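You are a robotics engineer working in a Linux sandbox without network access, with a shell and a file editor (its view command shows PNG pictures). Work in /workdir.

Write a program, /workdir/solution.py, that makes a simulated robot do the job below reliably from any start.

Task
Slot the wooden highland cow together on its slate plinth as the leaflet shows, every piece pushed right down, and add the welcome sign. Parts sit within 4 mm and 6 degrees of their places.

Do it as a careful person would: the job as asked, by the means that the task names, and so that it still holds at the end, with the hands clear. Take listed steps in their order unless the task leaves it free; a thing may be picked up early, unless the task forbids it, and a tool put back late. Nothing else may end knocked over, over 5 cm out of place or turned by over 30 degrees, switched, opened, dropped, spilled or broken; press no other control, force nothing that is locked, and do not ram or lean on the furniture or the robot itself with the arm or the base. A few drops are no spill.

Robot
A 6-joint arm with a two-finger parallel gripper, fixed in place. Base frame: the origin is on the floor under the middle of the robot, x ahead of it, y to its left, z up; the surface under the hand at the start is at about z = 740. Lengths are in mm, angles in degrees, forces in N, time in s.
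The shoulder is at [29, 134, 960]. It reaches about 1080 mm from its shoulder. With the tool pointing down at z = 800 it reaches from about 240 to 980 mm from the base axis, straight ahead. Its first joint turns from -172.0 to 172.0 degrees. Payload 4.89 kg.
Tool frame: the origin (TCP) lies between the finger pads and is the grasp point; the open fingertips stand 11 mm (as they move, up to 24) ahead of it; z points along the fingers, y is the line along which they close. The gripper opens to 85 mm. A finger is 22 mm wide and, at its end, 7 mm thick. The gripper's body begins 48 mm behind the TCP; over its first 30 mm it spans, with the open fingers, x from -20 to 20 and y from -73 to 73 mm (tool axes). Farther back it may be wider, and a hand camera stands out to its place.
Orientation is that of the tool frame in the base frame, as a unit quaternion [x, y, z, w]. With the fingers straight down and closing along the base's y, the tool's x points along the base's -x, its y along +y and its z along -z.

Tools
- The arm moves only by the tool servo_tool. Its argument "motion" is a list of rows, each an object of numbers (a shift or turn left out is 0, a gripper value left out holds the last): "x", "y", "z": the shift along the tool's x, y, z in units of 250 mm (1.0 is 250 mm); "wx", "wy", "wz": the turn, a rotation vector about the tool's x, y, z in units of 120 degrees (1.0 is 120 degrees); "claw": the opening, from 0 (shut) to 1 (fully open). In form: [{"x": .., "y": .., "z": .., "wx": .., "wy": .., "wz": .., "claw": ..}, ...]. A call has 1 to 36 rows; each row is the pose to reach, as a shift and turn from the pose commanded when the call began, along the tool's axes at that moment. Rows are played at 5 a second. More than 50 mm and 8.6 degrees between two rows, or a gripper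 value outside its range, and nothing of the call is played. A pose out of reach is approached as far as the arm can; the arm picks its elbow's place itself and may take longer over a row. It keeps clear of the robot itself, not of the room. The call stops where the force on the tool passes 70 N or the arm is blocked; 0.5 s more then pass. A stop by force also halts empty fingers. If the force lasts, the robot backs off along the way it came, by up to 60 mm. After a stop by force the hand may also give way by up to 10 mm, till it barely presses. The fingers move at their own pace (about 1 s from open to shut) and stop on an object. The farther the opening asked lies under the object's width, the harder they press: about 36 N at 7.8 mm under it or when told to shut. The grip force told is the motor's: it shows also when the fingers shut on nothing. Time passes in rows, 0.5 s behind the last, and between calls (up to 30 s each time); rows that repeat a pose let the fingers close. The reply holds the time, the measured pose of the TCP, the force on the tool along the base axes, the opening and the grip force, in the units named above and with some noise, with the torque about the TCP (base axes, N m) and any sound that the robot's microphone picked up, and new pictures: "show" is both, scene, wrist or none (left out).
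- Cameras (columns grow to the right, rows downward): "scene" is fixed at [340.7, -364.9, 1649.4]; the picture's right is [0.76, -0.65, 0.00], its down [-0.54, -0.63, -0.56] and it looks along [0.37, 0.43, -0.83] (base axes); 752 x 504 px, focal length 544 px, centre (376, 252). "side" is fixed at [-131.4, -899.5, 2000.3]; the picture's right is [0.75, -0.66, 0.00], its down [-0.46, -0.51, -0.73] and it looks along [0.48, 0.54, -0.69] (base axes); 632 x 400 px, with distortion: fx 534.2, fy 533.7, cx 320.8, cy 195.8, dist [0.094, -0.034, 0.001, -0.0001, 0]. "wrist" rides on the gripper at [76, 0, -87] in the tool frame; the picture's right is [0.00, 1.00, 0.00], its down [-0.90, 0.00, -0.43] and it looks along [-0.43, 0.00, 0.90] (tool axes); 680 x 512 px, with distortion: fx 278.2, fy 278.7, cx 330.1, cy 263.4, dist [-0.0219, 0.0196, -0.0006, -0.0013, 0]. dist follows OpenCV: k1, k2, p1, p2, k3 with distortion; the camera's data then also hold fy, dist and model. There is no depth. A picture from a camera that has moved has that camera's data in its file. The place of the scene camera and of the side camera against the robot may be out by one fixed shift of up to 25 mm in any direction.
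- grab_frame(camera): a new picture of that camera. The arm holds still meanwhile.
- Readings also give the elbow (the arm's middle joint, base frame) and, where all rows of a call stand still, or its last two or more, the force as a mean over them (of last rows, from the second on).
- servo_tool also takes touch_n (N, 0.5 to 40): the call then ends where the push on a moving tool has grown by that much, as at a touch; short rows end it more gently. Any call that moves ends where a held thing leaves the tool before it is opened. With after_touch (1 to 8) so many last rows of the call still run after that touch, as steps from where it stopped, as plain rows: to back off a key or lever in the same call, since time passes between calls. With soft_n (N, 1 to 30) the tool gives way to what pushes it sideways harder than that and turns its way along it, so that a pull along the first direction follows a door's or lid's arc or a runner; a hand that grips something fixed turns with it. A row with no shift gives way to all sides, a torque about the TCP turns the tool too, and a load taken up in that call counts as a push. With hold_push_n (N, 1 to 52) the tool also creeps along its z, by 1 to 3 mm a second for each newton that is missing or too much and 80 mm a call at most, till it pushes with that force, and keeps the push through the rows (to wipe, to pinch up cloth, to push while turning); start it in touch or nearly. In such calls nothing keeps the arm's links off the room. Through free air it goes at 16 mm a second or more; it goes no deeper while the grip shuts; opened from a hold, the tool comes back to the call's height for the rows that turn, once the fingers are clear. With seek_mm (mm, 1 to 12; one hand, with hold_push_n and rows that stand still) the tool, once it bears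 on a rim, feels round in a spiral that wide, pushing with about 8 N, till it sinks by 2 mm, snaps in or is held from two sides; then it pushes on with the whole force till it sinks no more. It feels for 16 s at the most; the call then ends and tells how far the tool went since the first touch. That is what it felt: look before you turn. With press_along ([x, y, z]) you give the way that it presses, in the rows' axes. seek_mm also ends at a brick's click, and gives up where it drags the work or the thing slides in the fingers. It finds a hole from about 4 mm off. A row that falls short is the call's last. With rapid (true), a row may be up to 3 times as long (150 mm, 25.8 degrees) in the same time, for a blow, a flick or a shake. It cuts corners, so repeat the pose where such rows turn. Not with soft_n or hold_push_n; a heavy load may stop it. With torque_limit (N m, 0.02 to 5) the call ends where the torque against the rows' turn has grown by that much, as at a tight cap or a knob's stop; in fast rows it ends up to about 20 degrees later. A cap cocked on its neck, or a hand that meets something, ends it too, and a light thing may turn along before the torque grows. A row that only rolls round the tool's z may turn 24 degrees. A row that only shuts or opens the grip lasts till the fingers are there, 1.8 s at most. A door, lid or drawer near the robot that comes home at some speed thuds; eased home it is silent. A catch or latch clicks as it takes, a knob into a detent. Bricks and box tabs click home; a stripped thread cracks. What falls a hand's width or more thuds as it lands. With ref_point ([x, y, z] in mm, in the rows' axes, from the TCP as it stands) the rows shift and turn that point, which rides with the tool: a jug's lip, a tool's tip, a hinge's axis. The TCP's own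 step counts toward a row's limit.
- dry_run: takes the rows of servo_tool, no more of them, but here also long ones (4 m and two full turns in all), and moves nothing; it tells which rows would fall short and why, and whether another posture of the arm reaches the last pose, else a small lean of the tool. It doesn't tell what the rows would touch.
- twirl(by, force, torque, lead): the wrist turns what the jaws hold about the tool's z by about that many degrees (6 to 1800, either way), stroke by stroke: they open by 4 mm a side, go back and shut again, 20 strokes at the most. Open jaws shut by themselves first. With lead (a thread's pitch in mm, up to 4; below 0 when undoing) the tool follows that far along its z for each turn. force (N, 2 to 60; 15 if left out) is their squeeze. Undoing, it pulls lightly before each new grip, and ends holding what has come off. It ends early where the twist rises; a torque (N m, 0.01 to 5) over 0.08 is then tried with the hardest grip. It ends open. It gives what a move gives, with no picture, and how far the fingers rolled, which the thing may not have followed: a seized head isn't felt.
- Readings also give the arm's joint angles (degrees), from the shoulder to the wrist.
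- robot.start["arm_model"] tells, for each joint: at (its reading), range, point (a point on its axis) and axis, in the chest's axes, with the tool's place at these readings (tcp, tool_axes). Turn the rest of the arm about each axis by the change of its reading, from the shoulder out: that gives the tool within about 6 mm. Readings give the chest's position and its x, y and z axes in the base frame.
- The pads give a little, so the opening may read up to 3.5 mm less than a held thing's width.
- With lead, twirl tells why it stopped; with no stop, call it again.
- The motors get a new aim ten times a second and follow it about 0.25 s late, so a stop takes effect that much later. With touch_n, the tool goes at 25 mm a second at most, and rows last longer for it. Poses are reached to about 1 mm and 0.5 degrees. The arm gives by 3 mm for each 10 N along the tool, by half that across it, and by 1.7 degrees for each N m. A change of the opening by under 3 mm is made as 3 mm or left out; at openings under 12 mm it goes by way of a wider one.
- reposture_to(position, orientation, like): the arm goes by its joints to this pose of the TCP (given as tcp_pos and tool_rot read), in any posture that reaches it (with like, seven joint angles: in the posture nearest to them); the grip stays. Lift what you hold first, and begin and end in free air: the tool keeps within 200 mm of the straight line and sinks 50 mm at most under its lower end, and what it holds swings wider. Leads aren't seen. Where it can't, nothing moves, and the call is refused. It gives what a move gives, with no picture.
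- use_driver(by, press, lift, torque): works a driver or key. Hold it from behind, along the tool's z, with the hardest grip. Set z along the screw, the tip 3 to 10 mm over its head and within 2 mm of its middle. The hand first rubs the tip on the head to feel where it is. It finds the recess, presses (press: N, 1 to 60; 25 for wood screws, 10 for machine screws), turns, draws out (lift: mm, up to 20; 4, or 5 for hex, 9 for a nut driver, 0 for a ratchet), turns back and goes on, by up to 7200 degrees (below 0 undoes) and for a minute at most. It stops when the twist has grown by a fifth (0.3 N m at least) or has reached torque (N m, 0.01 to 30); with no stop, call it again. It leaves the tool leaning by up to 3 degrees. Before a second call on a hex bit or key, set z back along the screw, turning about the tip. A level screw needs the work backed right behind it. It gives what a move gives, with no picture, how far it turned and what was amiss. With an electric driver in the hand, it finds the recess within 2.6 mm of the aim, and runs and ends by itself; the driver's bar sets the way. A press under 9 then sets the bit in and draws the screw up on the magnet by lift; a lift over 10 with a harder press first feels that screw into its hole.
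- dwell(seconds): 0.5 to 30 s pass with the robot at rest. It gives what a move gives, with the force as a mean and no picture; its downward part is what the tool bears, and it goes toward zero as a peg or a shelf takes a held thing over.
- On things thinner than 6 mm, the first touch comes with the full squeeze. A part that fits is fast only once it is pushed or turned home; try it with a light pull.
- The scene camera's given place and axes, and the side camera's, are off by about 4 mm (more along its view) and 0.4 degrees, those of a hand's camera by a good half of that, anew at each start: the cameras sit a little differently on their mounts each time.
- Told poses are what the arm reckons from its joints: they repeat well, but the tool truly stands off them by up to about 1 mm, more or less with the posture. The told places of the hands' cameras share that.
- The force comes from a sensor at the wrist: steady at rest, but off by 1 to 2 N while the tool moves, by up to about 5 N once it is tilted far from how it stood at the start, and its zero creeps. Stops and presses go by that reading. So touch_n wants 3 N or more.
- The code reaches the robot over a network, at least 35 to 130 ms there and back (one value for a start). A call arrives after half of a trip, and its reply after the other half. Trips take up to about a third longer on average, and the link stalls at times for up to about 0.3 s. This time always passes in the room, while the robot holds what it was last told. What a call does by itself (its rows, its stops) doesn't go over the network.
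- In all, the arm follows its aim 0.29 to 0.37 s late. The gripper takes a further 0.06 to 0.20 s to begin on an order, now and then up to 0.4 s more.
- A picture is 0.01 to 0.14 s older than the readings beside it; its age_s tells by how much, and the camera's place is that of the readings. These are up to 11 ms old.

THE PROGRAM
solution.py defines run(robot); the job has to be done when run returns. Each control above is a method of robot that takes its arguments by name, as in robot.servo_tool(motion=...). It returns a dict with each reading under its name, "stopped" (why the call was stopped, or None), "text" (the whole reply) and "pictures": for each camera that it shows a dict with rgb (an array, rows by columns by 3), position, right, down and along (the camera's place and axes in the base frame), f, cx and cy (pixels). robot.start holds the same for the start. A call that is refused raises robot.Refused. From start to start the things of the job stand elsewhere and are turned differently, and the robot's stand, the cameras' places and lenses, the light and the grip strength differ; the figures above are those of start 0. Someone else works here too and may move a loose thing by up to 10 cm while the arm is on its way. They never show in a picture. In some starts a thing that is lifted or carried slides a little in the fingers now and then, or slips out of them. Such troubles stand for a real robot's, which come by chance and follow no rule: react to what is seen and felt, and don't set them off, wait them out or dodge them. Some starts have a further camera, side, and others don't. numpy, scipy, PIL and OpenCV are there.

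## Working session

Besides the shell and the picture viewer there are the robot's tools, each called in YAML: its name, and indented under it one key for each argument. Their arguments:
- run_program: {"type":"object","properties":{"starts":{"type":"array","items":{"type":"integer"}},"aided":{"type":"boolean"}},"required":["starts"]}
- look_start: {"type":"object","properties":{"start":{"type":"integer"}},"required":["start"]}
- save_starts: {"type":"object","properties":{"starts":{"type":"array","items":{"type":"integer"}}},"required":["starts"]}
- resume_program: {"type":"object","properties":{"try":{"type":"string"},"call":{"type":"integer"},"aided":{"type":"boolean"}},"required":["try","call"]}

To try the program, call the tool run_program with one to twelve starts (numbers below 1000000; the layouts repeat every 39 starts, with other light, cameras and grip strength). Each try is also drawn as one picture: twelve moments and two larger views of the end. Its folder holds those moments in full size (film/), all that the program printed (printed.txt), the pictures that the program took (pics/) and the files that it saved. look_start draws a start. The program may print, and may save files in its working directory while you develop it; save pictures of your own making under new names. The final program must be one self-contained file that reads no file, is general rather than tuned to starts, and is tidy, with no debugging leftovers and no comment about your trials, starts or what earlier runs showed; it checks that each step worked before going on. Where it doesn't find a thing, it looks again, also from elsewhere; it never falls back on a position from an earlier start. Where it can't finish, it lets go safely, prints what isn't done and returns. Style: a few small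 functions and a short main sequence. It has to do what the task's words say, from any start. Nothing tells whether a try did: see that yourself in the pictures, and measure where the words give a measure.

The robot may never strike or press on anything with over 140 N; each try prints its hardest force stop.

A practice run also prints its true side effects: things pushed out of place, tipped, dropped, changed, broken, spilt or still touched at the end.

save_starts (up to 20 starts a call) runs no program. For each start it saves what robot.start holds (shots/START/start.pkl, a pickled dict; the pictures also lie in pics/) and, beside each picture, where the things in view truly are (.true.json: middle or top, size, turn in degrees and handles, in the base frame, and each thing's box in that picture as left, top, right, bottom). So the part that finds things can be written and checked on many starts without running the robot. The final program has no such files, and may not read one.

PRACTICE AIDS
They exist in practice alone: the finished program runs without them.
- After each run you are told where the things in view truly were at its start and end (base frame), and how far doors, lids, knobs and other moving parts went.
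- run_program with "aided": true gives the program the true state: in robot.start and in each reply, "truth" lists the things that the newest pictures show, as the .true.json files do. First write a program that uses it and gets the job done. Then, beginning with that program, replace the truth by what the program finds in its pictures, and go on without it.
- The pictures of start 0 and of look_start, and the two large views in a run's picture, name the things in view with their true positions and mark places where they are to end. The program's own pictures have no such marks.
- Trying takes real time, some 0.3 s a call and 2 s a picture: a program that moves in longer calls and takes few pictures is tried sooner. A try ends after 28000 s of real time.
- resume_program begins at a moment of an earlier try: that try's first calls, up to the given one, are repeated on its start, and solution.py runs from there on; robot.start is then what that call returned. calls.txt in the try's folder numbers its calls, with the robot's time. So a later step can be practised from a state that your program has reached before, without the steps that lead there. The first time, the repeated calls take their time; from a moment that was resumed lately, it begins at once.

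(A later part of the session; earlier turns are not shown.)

View /workdir/v/a.png

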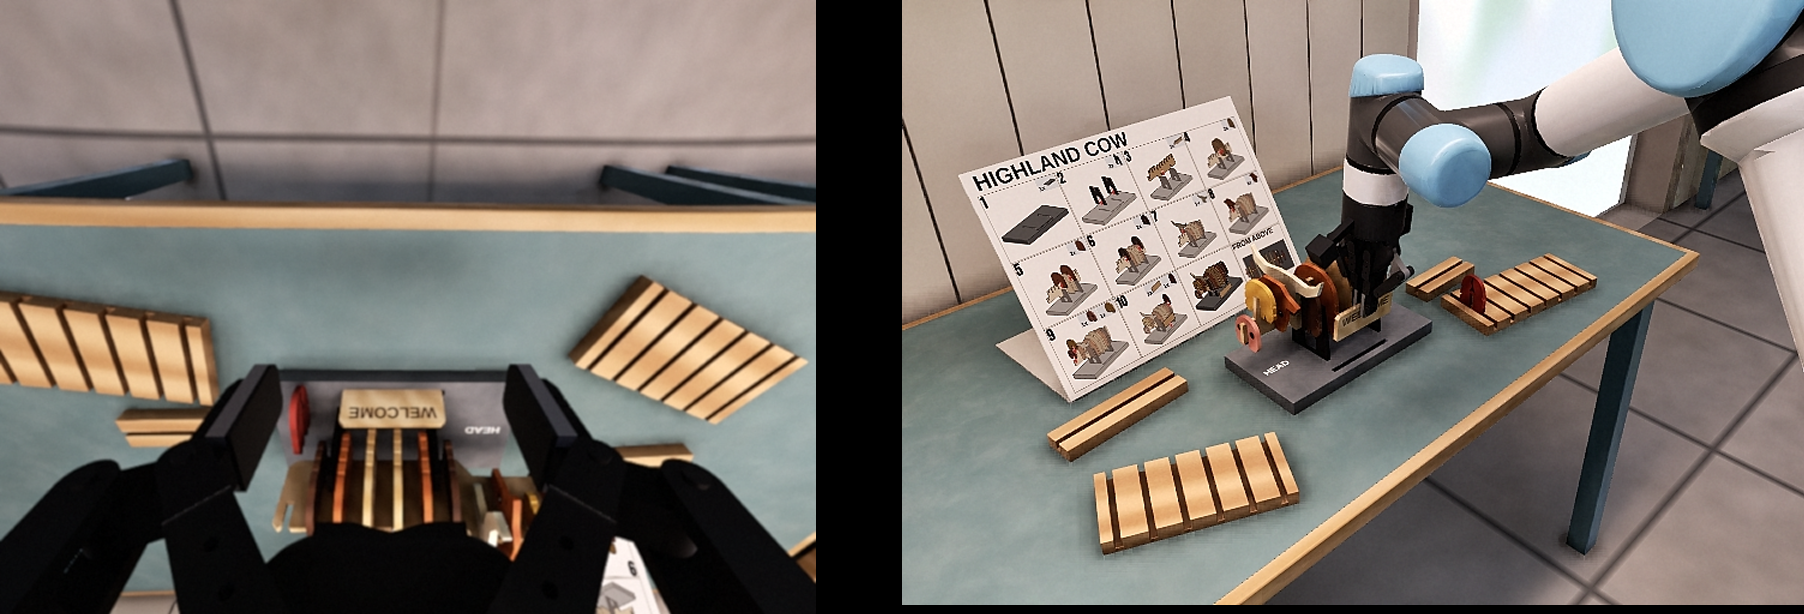

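```bash
cd /workdir && ls && cat base.py && cat aided.py && cat geo.py truth.py mont.py
```

```text
aided.py
base.py
geo.py
mont.py
pics
rect.py
runs
shots
solution.py
start0
tab.py
truth.py
v
import numpy as np, pickle, os
from scipy.spatial.transform import Rotation as Rot, Slerp
CAM=np.array([76,0,-87.])
def down(yaw=0,pitch=0):
    return Rot.from_euler('z',yaw,degrees=True)*Rot.from_euler('y',-pitch,degrees=True)*Rot.from_quat([0,1,0,0])
class Arm:
    def __init__(s,robot):
        s.r=robot;s.last=robot.start
        s.p=np.array(s.last['tcp_pos']);s.R=Rot.from_matrix(np.array(robot.start['arm_model']['tool_axes']).T) if 'arm_model' in robot.start else Rot.from_quat(s.last['tool_rot'])
    def go(s,p=None,R=None,claw=None,step=45,hold=0,**kw):
        p=s.p if p is None else np.array(p,float);R=s.R if R is None else R
        d=s.R.inv().apply(p-s.p);w=(s.R.inv()*R).as_rotvec(degrees=True)
        n=int(max(1,np.ceil(np.linalg.norm(d)/step),np.ceil(np.linalg.norm(w)/8)))
        n=min(n,36-hold)
        rows=[]
        for k in list(range(1,n+1))+[n]*hold:
            row=dict(zip(['x','y','z','wx','wy','wz'],map(float,np.r_[d*k/n/250,w*k/n/120])))
            if claw is not None: row['claw']=claw/85
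            rows.append(row)
        s.last=s.r.servo_tool(motion=rows,**kw)
        m=np.array(s.last['tcp_pos'])
        if s.last['stopped'] and 'as was asked' not in s.last['stopped']: print('STOPPED',s.last['clock'],m,s.last['opening'],s.last['stopped'])
        if s.last['stopped'] and np.linalg.norm(d)>0:
            f=np.clip((m-s.p)@(p-s.p)/(d@d),0,1);s.p=s.p+f*(p-s.p);s.R=s.R*Rot.from_rotvec(w*f,degrees=True)
        elif 'hold_push_n' in kw: s.p=m;s.R=R
        else: s.p,s.R=p,R
        if 'out of reach' in s.last['text']: print('REACH',p,m);s.p=m;s.R=Rot.from_quat(s.last['tool_rot'])
        return s.last
    def camto(s,c,R,**kw):
        return s.go(np.array(c)-R.apply(CAM),R,**kw)
    def P(s,tag):
        r=s.last
        e=(Rot.from_quat(r['tool_rot'])*s.R.inv()).as_rotvec(degrees=True)
        print(tag,r['tcp_pos'],'e',np.round(r['tcp_pos']-s.p,1),np.round(e,2),'F',r.get('mean force',r['contact_force']),'M',r['moment'],r['opening'],(r['stopped'] or '')[:40],[l for l in r['text'].split('\n') if l.split(':')[0] not in KNOWN and not l.startswith('stopped in')])
KNOWN=('clock','tcp_pos','tool_rot','contact_force','mean force','moment','opening','grasp_force','joint angles','elbow','chest position','chest axes',"joints allow a turn about the tool's z of",'pictures')
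def reach(p,R):
    z=R.apply([0,0,1]);W=np.array(p)-242*z-[60,0,960]
    az=np.arctan2(W[1],W[0])-np.arcsin(134/np.hypot(W[0],W[1]))
    n=np.array([-np.sin(az),np.cos(az),0]);u=np.cross(z,n);u/=np.linalg.norm(u)
    return np.linalg.norm(W-100*u-134*n)
def RZ(a): return Rot.from_euler('z',a,degrees=True)
def RX(a): return Rot.from_euler('x',a,degrees=True)
def RY(a): return Rot.from_euler('y',a,degrees=True)
FLIP=Rot.from_quat([0,1,0,0])
#            height, slot, u, floor, mouth
K={'large rib':(97,53,42,65),'medium rib':(86,49,42,65),'small rib':(74,44,42,65),'cow tail':(64,36,42,65),'pair of horns':(56,22,55,75),
   'cow face':(68,30,50,75),'cow fringe':(47,15,61,75),'cow muzzle':(43,22,32,47)}
def run(robot):
    a=Arm(robot)
    def truth(cam='scene'): return robot.grab_frame(camera=cam)['truth']
    def brief(T,f=lambda t:True): return [(t['name'],t['centre'],t['yaw'],t['tilt'],t['foot_top_z']) for t in T if f(t)]
    a.go([a.p[0],a.p[1],1000]);a.go([700,-20,1000],down(0),show='both',hold=1)
    T=list(a.last['truth']);print(brief(T,lambda t:t['size'][1]!=6),[t['size'] for t in T if 'holder' in t['name']])
    px,py,_=[t for t in T if 'plinth' in t['name']][0]['centre']
    def safe(p,R):
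        p=np.array(p,float)
        while reach(p,R)>806: p[:2]-=3*(p[:2]-[60,0])/np.linalg.norm(p[:2]-[60,0])
        return p
    def find(n,side):
        for T_ in (a.last.get('truth',[]),T,robot.start['truth']):
            c=[t for t in T_ if t['name']==n and (t['centre'][1]-py)*side>150 and t['foot_top_z'][0]<750]
            if c: return c[0]
    def pick(n,side,h,depth,u=0):
        t=find(n,side)
        for look in (0,1):
            Rp=RZ(t['yaw']);foot=np.array(t['centre'][:2]+[746.]);hand=np.array([u,0,h-depth]);best=None
            if n=='cow backbone': foot=foot+Rp.apply([30.5,0,0])
            long=n in('cow backbone','welcome sign')
            for al in np.arange(-20,21,1.):
                for be in (np.arange(0,36,1.) if long else [0]):
                    c=al*al+3*be*be
                    if best and c>=best[0]: continue
                    piv=np.array([0,-15,-6.]);Rb=Rp*RX(be);fb=foot+Rp.apply(piv)-Rb.apply(piv)
                    Rh=RY(al)*FLIP;ph=hand-Rh.apply([0,0,24.2])
                    R=Rb*Rh;g=fb+Rb.apply(ph)
                    if reach(g+Rb.apply([0,0,25]),R)<806: best=(c,al,be,R,g,Rh,ph,Rb)
            c,al,be,R,g,Rh,ph,Rb=best;up=Rb.apply([0,0,1])
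            op=16 if be==0 else 16+2*h*np.sin(np.radians(be))
            if look==0:
                a.go(safe([a.p[0],a.p[1],max(a.p[2],930)],a.R));a.go(safe([g[0],g[1],930],R),R,claw=op,show='wrist')
                t2=find(n,side)
                if t2['centre']!=t['centre']: print('MOVED',brief([t,t2]))
                t=t2
        a.go(g+up*25,R)
        a.go(g,R,step=5,hold=1,touch_n=6)
        if a.last['stopped']: a.P('blocked')
        for o in np.arange(op-6,10,-6): a.go(claw=o)
        a.go(claw=0,hold=5,show='both' if be else 'wrist');a.P(f'grip {n} al {al} be {be}')
        a.go(g+up*25,R,step=6,hold=1)
        if be: a.P(' out');print(brief(truth(),lambda t:t['name'] in(n,'grooved holder')))
        a.go(safe([g[0],g[1],885+ph[2]*.0+50],R),R)
        return Rh,ph
    def carry(foot,Rp,Rh,ph,n):
        R=Rp*Rh;p=np.array(foot)+Rp.apply(ph)
        zt=max(p[2]+10,900+ph[2])
        m=safe([a.p[0],a.p[1],zt],a.R);a.go(m);a.go([p[0],p[1],zt],R)
        a.go(p+[0,0,12]);a.go(p,step=6,hold=1,show='both')
        print(' held',n,'expect',np.round(foot,1),brief(a.last['truth'],lambda t:t['name']==n and t['foot_top_z'][0]>755 and abs(t['centre'][1]-foot[1])<40 or ('plinth' in t['name'] and t['centre'][:2]!=[px,py])))
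        if a.last['opening']<3: print('LOST',n,brief(a.last['truth'],lambda t:t['name']==n));raise SystemExit
        return p
    def insert(p,dz,ph,n):
        for k in range(4):
            a.go(p-[0,0,dz],step=3,touch_n=8)
            left=a.last['tcp_pos'][2]-(p[2]-dz)
            a.P(f' in {n} left {left:.1f}')
            if left<2.5: break
            a.go(a.p-[0,0,4],step=2,hold=2);a.P('   push')
            if a.last['tcp_pos'][2]-a.p[2]>2: 
                a.go(a.p+[0,0,4+12],step=4);a.go(a.p+a.R.apply([(1,-1,0,0)[k],(0,0,1,-1)[k],0]))
        a.go(claw=12.5,hold=3)
    def press(c,top,yaw=0):
        a.go([a.p[0],a.p[1],max(a.p[2]+10,top+24.2+8)],step=10);a.go([c[0],c[1],a.p[2]],down(yaw),claw=0,hold=2)
        a.go([c[0],c[1],top+24.2-3],step=3,touch_n=6);z0=a.last['tcp_pos'][2]-24.2
        a.go(a.p-[0,0,8],step=3,hold=2);a.P(f' press top {top} touch {z0:.1f} pressed {a.last["tcp_pos"][2]-24.2:.1f}')
        a.go([c[0],c[1],930],step=15)
    try:
        for side,y in((1,38),(-1,-58)):
            Rh,ph=pick('pair of legs',side,89,20)
            p=carry([px,py+y,764],RZ(0),Rh,ph,'pair of legs');insert(p,18,ph,'legs');a.go(a.p+[0,0,40])
        Rh,ph=pick('cow backbone',1,65,18)
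        p=carry([px,py-10,839],RZ(-90),Rh,ph,'cow backbone');insert(p,39,ph,'bb');press([px,py-10],865,-90)
        for n,side,u in(('large rib',1,12),('large rib',-1,-12),('medium rib',1,36),('medium rib',-1,-36),('small rib',1,60),('small rib',-1,-60),('pair of horns',-1,83),('cow face',1,104),('cow muzzle',1,146),('cow fringe',-1,125),('welcome sign',-1,0),('cow tail',-1,-84)):
            if n=='welcome sign':
                Rh,ph=pick(n,side,38,16)
                p=carry([px-56,py,764],RZ(-90),Rh,ph,n);insert(p,18,ph,n);a.go([a.p[0],a.p[1],930],step=15);continue
            H,sl,fl,mo=K[n];d=16;off=0
            if n=='cow muzzle': off=17;d=16
            Rh,ph=pick(n,side,H,d,off)
            p=carry([px,py-10+u,800+mo+4],RZ(0),Rh,ph,n)
            seat=800+fl-sl;tips=seat+H-d
            short=max(0,(800+mo+1.5 if not off else 842)-tips)
            insert(p,800+mo+4-seat-short,ph,n)
            press([px,py-10+u+(5 if off else 0)],seat+H)
    except SystemExit: pass
    a.go([a.p[0],a.p[1],1000]);a.go([640,py,950],down(0),claw=85,show='both',hold=3)
    print(brief(a.last['truth']))
import numpy as np, cv2, json
def ray(c,u,v):
    K=np.array([[c['f'],0,c['cx']],[0,c.get('fy',c['f']),c['cy']],[0,0,1]])
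    p=cv2.undistortPoints(np.array([[[u,v]]],float),K,np.array(c.get('dist',[0,0,0,0,0]),float))[0,0]
    return p[0]*np.array(c['right'])+p[1]*np.array(c['down'])+np.array(c['along'])
def onz(c,u,v,z):
    r=ray(c,u,v);p=np.array(c['position']);return p+r*(z-p[2])/r[2]
def tri(obs):
    A=np.zeros((3,3));b=np.zeros(3)
    for c,u,v in obs:
        r=ray(c,u,v);r/=np.linalg.norm(r);M=np.eye(3)-np.outer(r,r);A+=M;b+=M@np.array(c['position'])
    return np.linalg.solve(A,b)
def load(f):
    c=json.load(open(f.replace('.png','.json')));c['rgb']=cv2.imread(f)[...,::-1].copy();return c
import json,glob,pickle,numpy as np
def things(s):
    th={}
    for f in glob.glob(f'/workdir/shots/{s}/pics/*.true.json'):
        for t in json.load(open(f))['things']:
            th[(t['name'],tuple(t['centre']))]=t
    return sorted(th.values(),key=lambda t:-t['centre'][1])
import cv2,numpy as np,sys
def mont(files,cols,scale,out):
    ims=[cv2.resize(cv2.imread(f),None,fx=scale,fy=scale,interpolation=cv2.INTER_AREA if scale<1 else cv2.INTER_CUBIC) for f in files]
    h=max(i.shape[0] for i in ims);w=max(i.shape[1] for i in ims)
    rows=(len(ims)+cols-1)//cols
    M=np.zeros((rows*h,cols*w,3),np.uint8)
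    for k,i in enumerate(ims):
        M[k//cols*h:k//cols*h+i.shape[0],k%cols*w:k%cols*w+i.shape[1]]=i
    cv2.imwrite(out,M)
if __name__=='__main__':
    mont(sys.argv[4:],int(sys.argv[2]),float(sys.argv[3]),sys.argv[1])
```

View /workdir/start0/pics/000_scene.png

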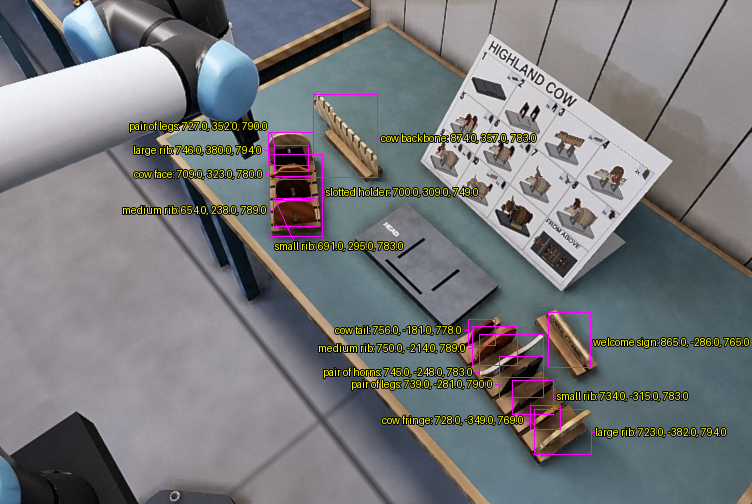

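```bash
cd /workdir && python3 mont.py v/outl.png 4 0.6 runs/006_start7/pics/{034,053,072,091,109,126}_scene.png runs/007_start7/pics/{132,152,172,192,216}_scene.png && cat runs/006_start7/pics/034_scene.json && ls runs/006_start7 runs/007_start7 && cat runs/006_start7/printed.txt | head -30; cat rect.py
```

```text
{"position": [193.9, 489.2, 1360.0], "right": [-0.7019, -0.7123, 0.0], "down": [-0.3665, 0.3611, -0.8575], "along": [0.6108, -0.6019, -0.5145], "f": 633.7, "cx": 376.0, "cy": 252.0, "age_s": 0.069}runs/006_start7:
calls.txt
film
film.png
pics
printed.txt
solution.py

runs/007_start7:
calls.txt
film
film.png
pics
printed.txt
solution.py
STOP clock: 8.5
tcp_pos: [640.5, -49.7, 750.8]
tool_rot: [0.0, 1.0, 0.0, 0.0]
contact_force: [-0.3, -0.3, 0.9]
moment: [0.02, -0.05, 0.01]
opening: 85.3
grasp_force: 0.7
joint angles: [-18.2, 34.2, 0.0, 110.2, 144.4, 90.0, -18.2]
elbow: [289.0, -68.0, 1312.1]
joints allow a turn about the tool's z of: [190.0, -150.0]
chest position: [0.1, 0.1, 959.9]
chest axes: [[1.0, 0.0, 0.0], [0.0, 1.0, 0.0], [0.0, 0.0, 1.0]]
stopped in row 17: the force on the tool changed by as much as was asked; the commanded pose now lies on the row's line, as far along as the tool got
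open 85 85.3 [640.5, -49.7, 750.8] [-0.3, -0.3, 0.9] stopped in row 17: the force on the tool changed by as much as was asked; the commanded pose now lies on the row's line, as far along as the tool got
[640.5, -49.7, 750.8] [-0.2, -0.4, 0.3]
STOP clock: 15.0
tcp_pos: [639.6, -50.2, 763.5]
tool_rot: [0.0, 1.0, 0.0, 0.001]
contact_force: [-0.5, -0.2, 0.7]
moment: [0.02, -0.07, 0.03]
opening: 30.0
grasp_force: 0.0
joint angles: [-18.3, 32.6, 0.0, 110.2, 142.9, 90.0, -18.3]
elbow: [280.0, -64.9, 1318.0]
joints allow a turn about the tool's z of: [190.0, -150.0]
chest position: [0.1, 0.1, 959.9]
chest axes: [[1.0, 0.0, 0.0], [0.0, 1.0, 0.0], [0.0, 0.0, 1.0]]
stopped in row 10: the force on the tool changed by as much as was asked; the commanded pose now lies on the row's line, as far along as the tool got
open 30 30.0 [639.6, -50.2, 763.5] [-0.5, -0.2, 0.7] stopped in row 10: the force on the tool changed by as much as was asked; the commanded pose now lies on the row's line, as far along as the tool got
[639.7, -50.2, 763.5] [-0.2, -0.4, 0.4]
import cv2,numpy as np
def grid(im,x0,y0,s,step=10):
    im=im.copy();h,w=im.shape[:2]
    for x in range(int(np.ceil(x0/step))*step,int(x0+w/s),step):
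        u=int(round((x-x0)*s));cv2.line(im,(u,0),(u,12),(0,255,0),1);cv2.putText(im,str(x),(u+2,24),0,.4,(0,255,0),1)
    return im
```

View /workdir/v/outl.png

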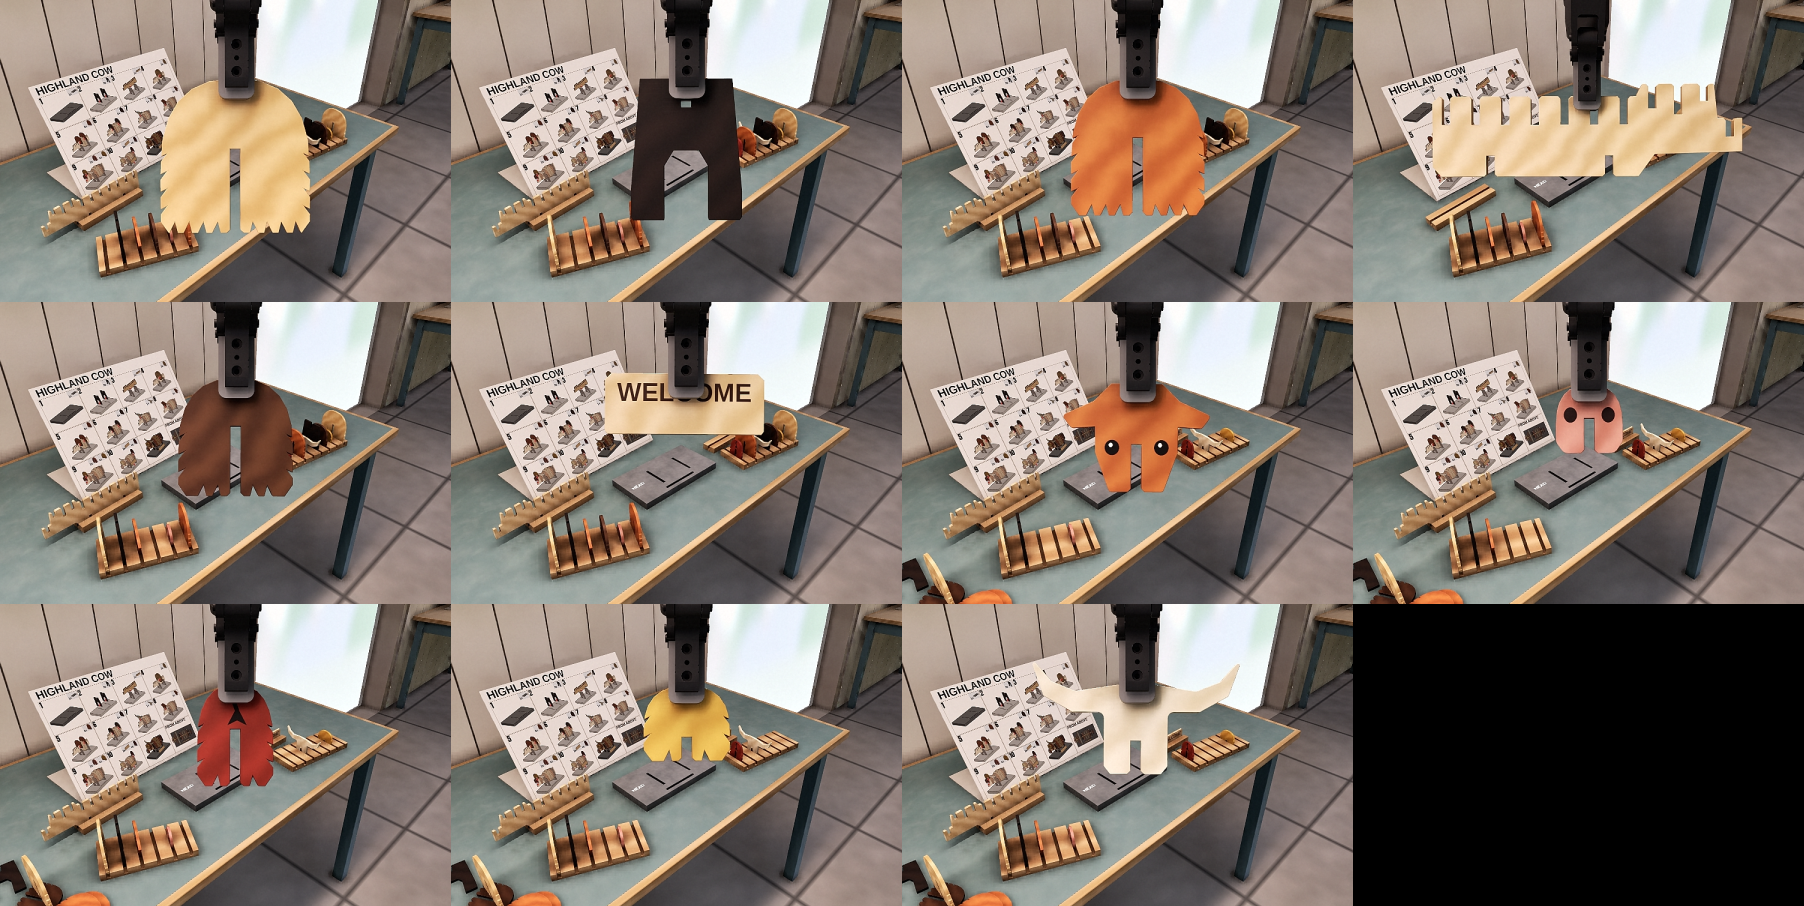

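```bash
cd /workdir && cat > outl.py <<'E'
import cv2,numpy as np
F={'large':('006','034',94,97),'legs':('006','053',70,89),'medium':('006','072',84,86),'small':('006','109',72,74),'face':('007','132',94,68),'muzzle':('007','152',42,43),'tail':('007','172',48,64),'fringe':('007','192',54,47),'horns':('007','216',134,74)}
# rough centre column and bottom row in px
B={'large':(392,389),'legs':(392,367),'medium':(394,360),'small':(392,324),'face':(390,317),'muzzle':(394,252),'tail':(391,305),'fringe':(392,261),'horns':(389,283)}
S=6
ims=[]
for n,(r,k,W,H) in F.items():
    im=cv2.imread(f'runs/{r}_start7/pics/{k}_scene.png');cx,by=B[n];s=2.65
    x=np.arange(-72*S,72*S)/S if n=='horns' else np.arange(-52*S,52*S)/S
    z=np.arange(102*S,-5*S,-1)/S
    X,Z=np.meshgrid(x,z)
    o=cv2.remap(im,(cx+X*s).astype('f4'),(by-Z*s).astype('f4'),cv2.INTER_CUBIC)
    for g in range(-70,71,10):
        u=int((g-x[0])*S)
        if 0<=u<len(x): o[::4,u]=(0,255,0);cv2.putText(o,str(g),(u+2,12),0,.4,(0,255,0),1)
    for g in range(0,101,10):
        v=int((z[0]-g)*S);o[v,::4]=(0,255,0);cv2.putText(o,str(g),(2,v-2),0,.4,(0,255,0),1)
    cv2.imwrite(f'v/o_{n}.png',o)
E
python3 outl.py && python3 mont.py v/o1.png 3 1 v/o_{large,medium,small,tail,fringe,muzzle}.png && python3 mont.py v/o2.png 2 1 v/o_{face,legs,horns}.png
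```

```text
(no output)
```

View /workdir/v/o1.png

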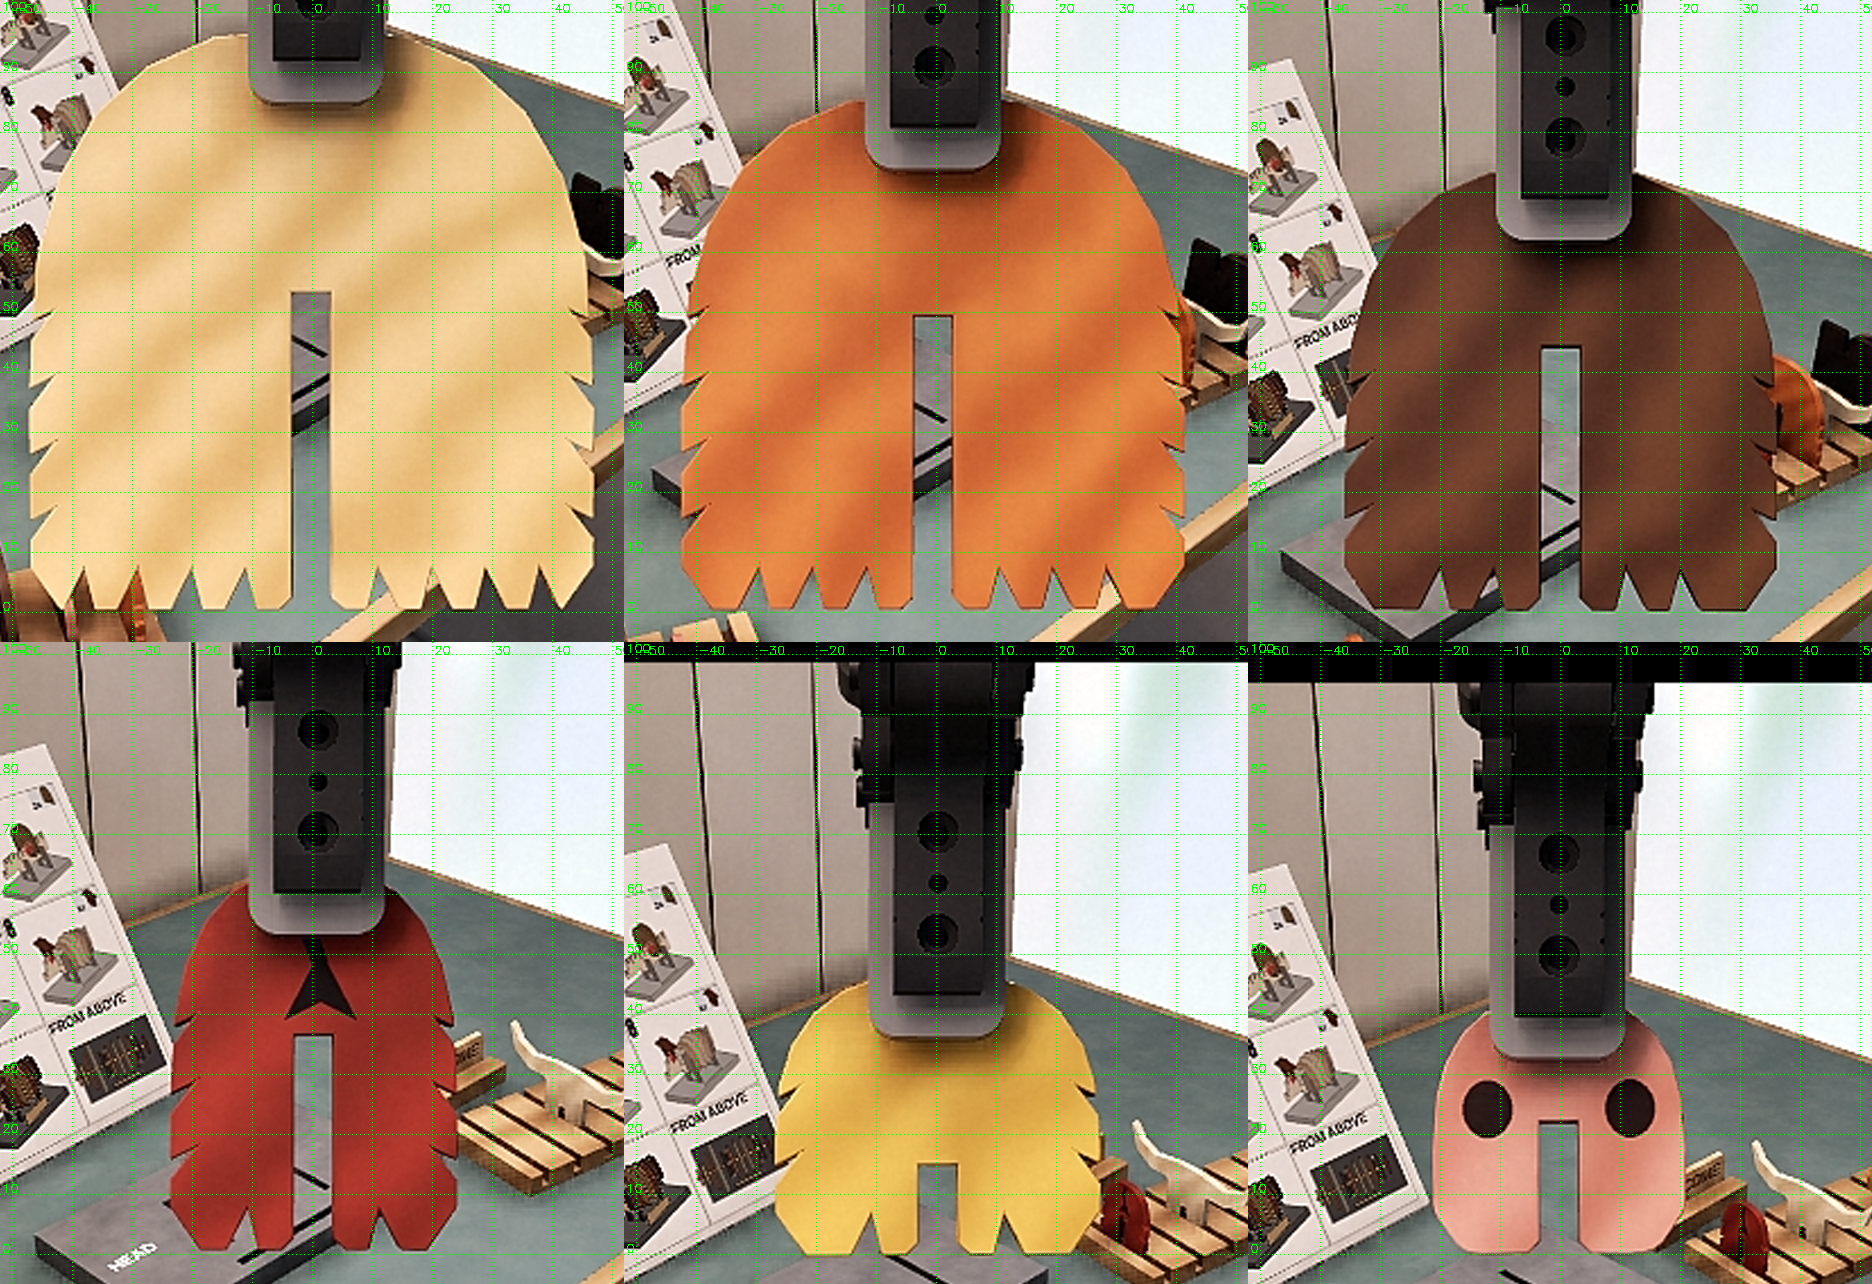

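View /workdir/v/o2.png

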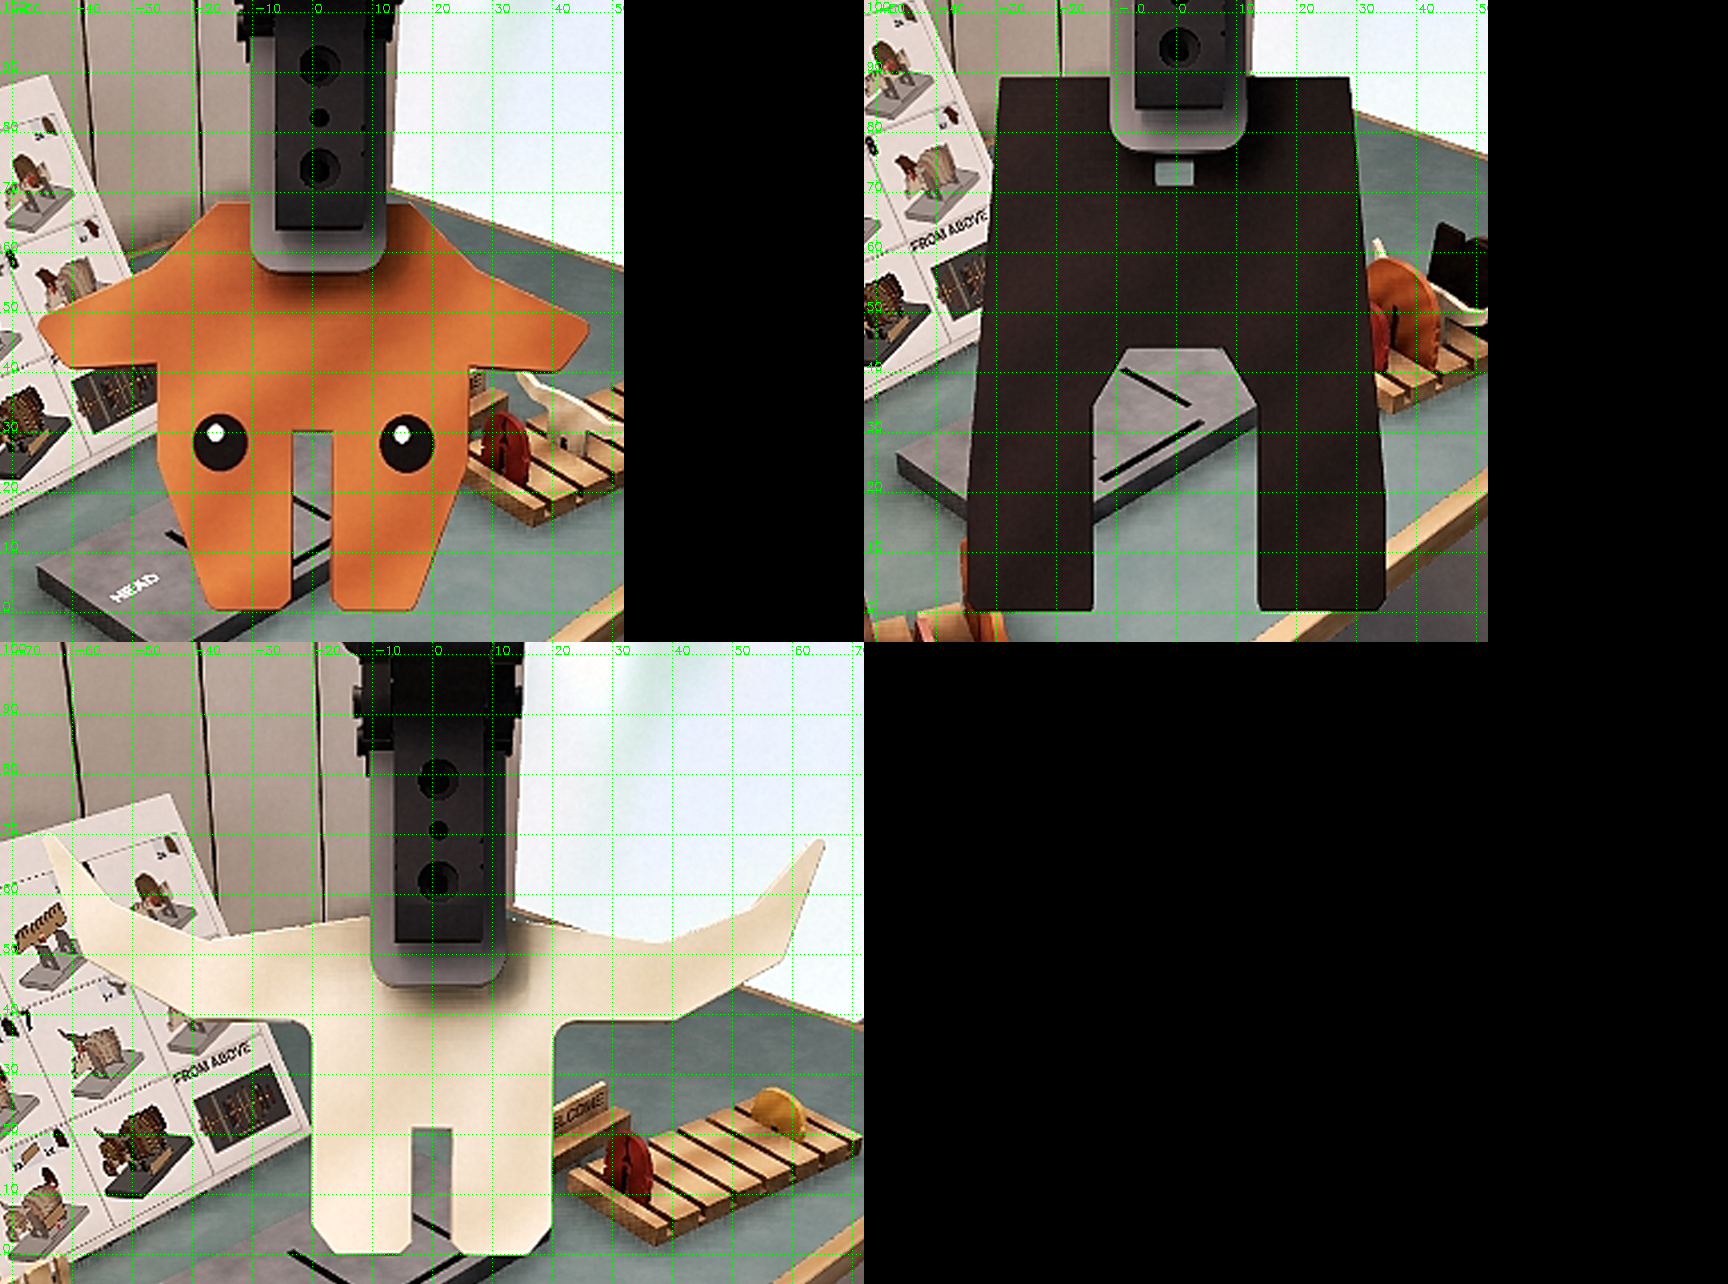

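```bash
cd /workdir
ls runs/011_start7/pics | grep wrist.png | tr '\n' ' '; sed -n 222,240p runs/011_start7/calls.txt | cut -c1-150; cd runs/011_start7/pics; python3 ../../../mont.py ../../../v/w.png 3 0.9 $(ls *wrist.png | sed -n '2p;3p;4p;5p;11p;17p')
```

```text
000_wrist.png 002_wrist.png 004_wrist.png 008_wrist.png 015_wrist.png 021_wrist.png 025_wrist.png 032_wrist.png 040_wrist.png 044_wrist.png 052_wrist.png 063_wrist.png 067_wrist.png 075_wrist.png 086_wrist.png 090_wrist.png 097_wrist.png 108_wrist.png 111_wrist.png 118_wrist.png 128_wrist.png 132_wrist.png 138_wrist.png 148_wrist.png 152_wrist.png 158_wrist.png 168_wrist.png 171_wrist.png 178_wrist.png 188_wrist.png 191_wrist.png 198_wrist.png 207_wrist.png 211_wrist.png 217_wrist.png 226_wrist.png 230_wrist.png 236_wrist.png 245_wrist.png 249_wrist.png 255_wrist.png 264_wrist.png 268_wrist.png 274_wrist.png 295_wrist.png 298_wrist.png 304_wrist.png 329_wrist.png 222 391.5 s servo_tool
223 392.8 s servo_tool
224 395.8 s servo_tool
225 397.5 s servo_tool
226 398.9 s servo_tool
227 400.5 s servo_tool
228 402.1 s servo_tool
229 403.8 s servo_tool
230 405.0 s servo_tool
231 405.9 s servo_tool
232 410.0 s servo_tool
233 412.2 s servo_tool
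234 414.2 s servo_tool
235 416.6 s servo_tool
236 418.5 s servo_tool
237 419.9 s servo_tool
238 420.8 s servo_tool
239 423.7 s servo_tool
240 425.4 s servo_tool
```

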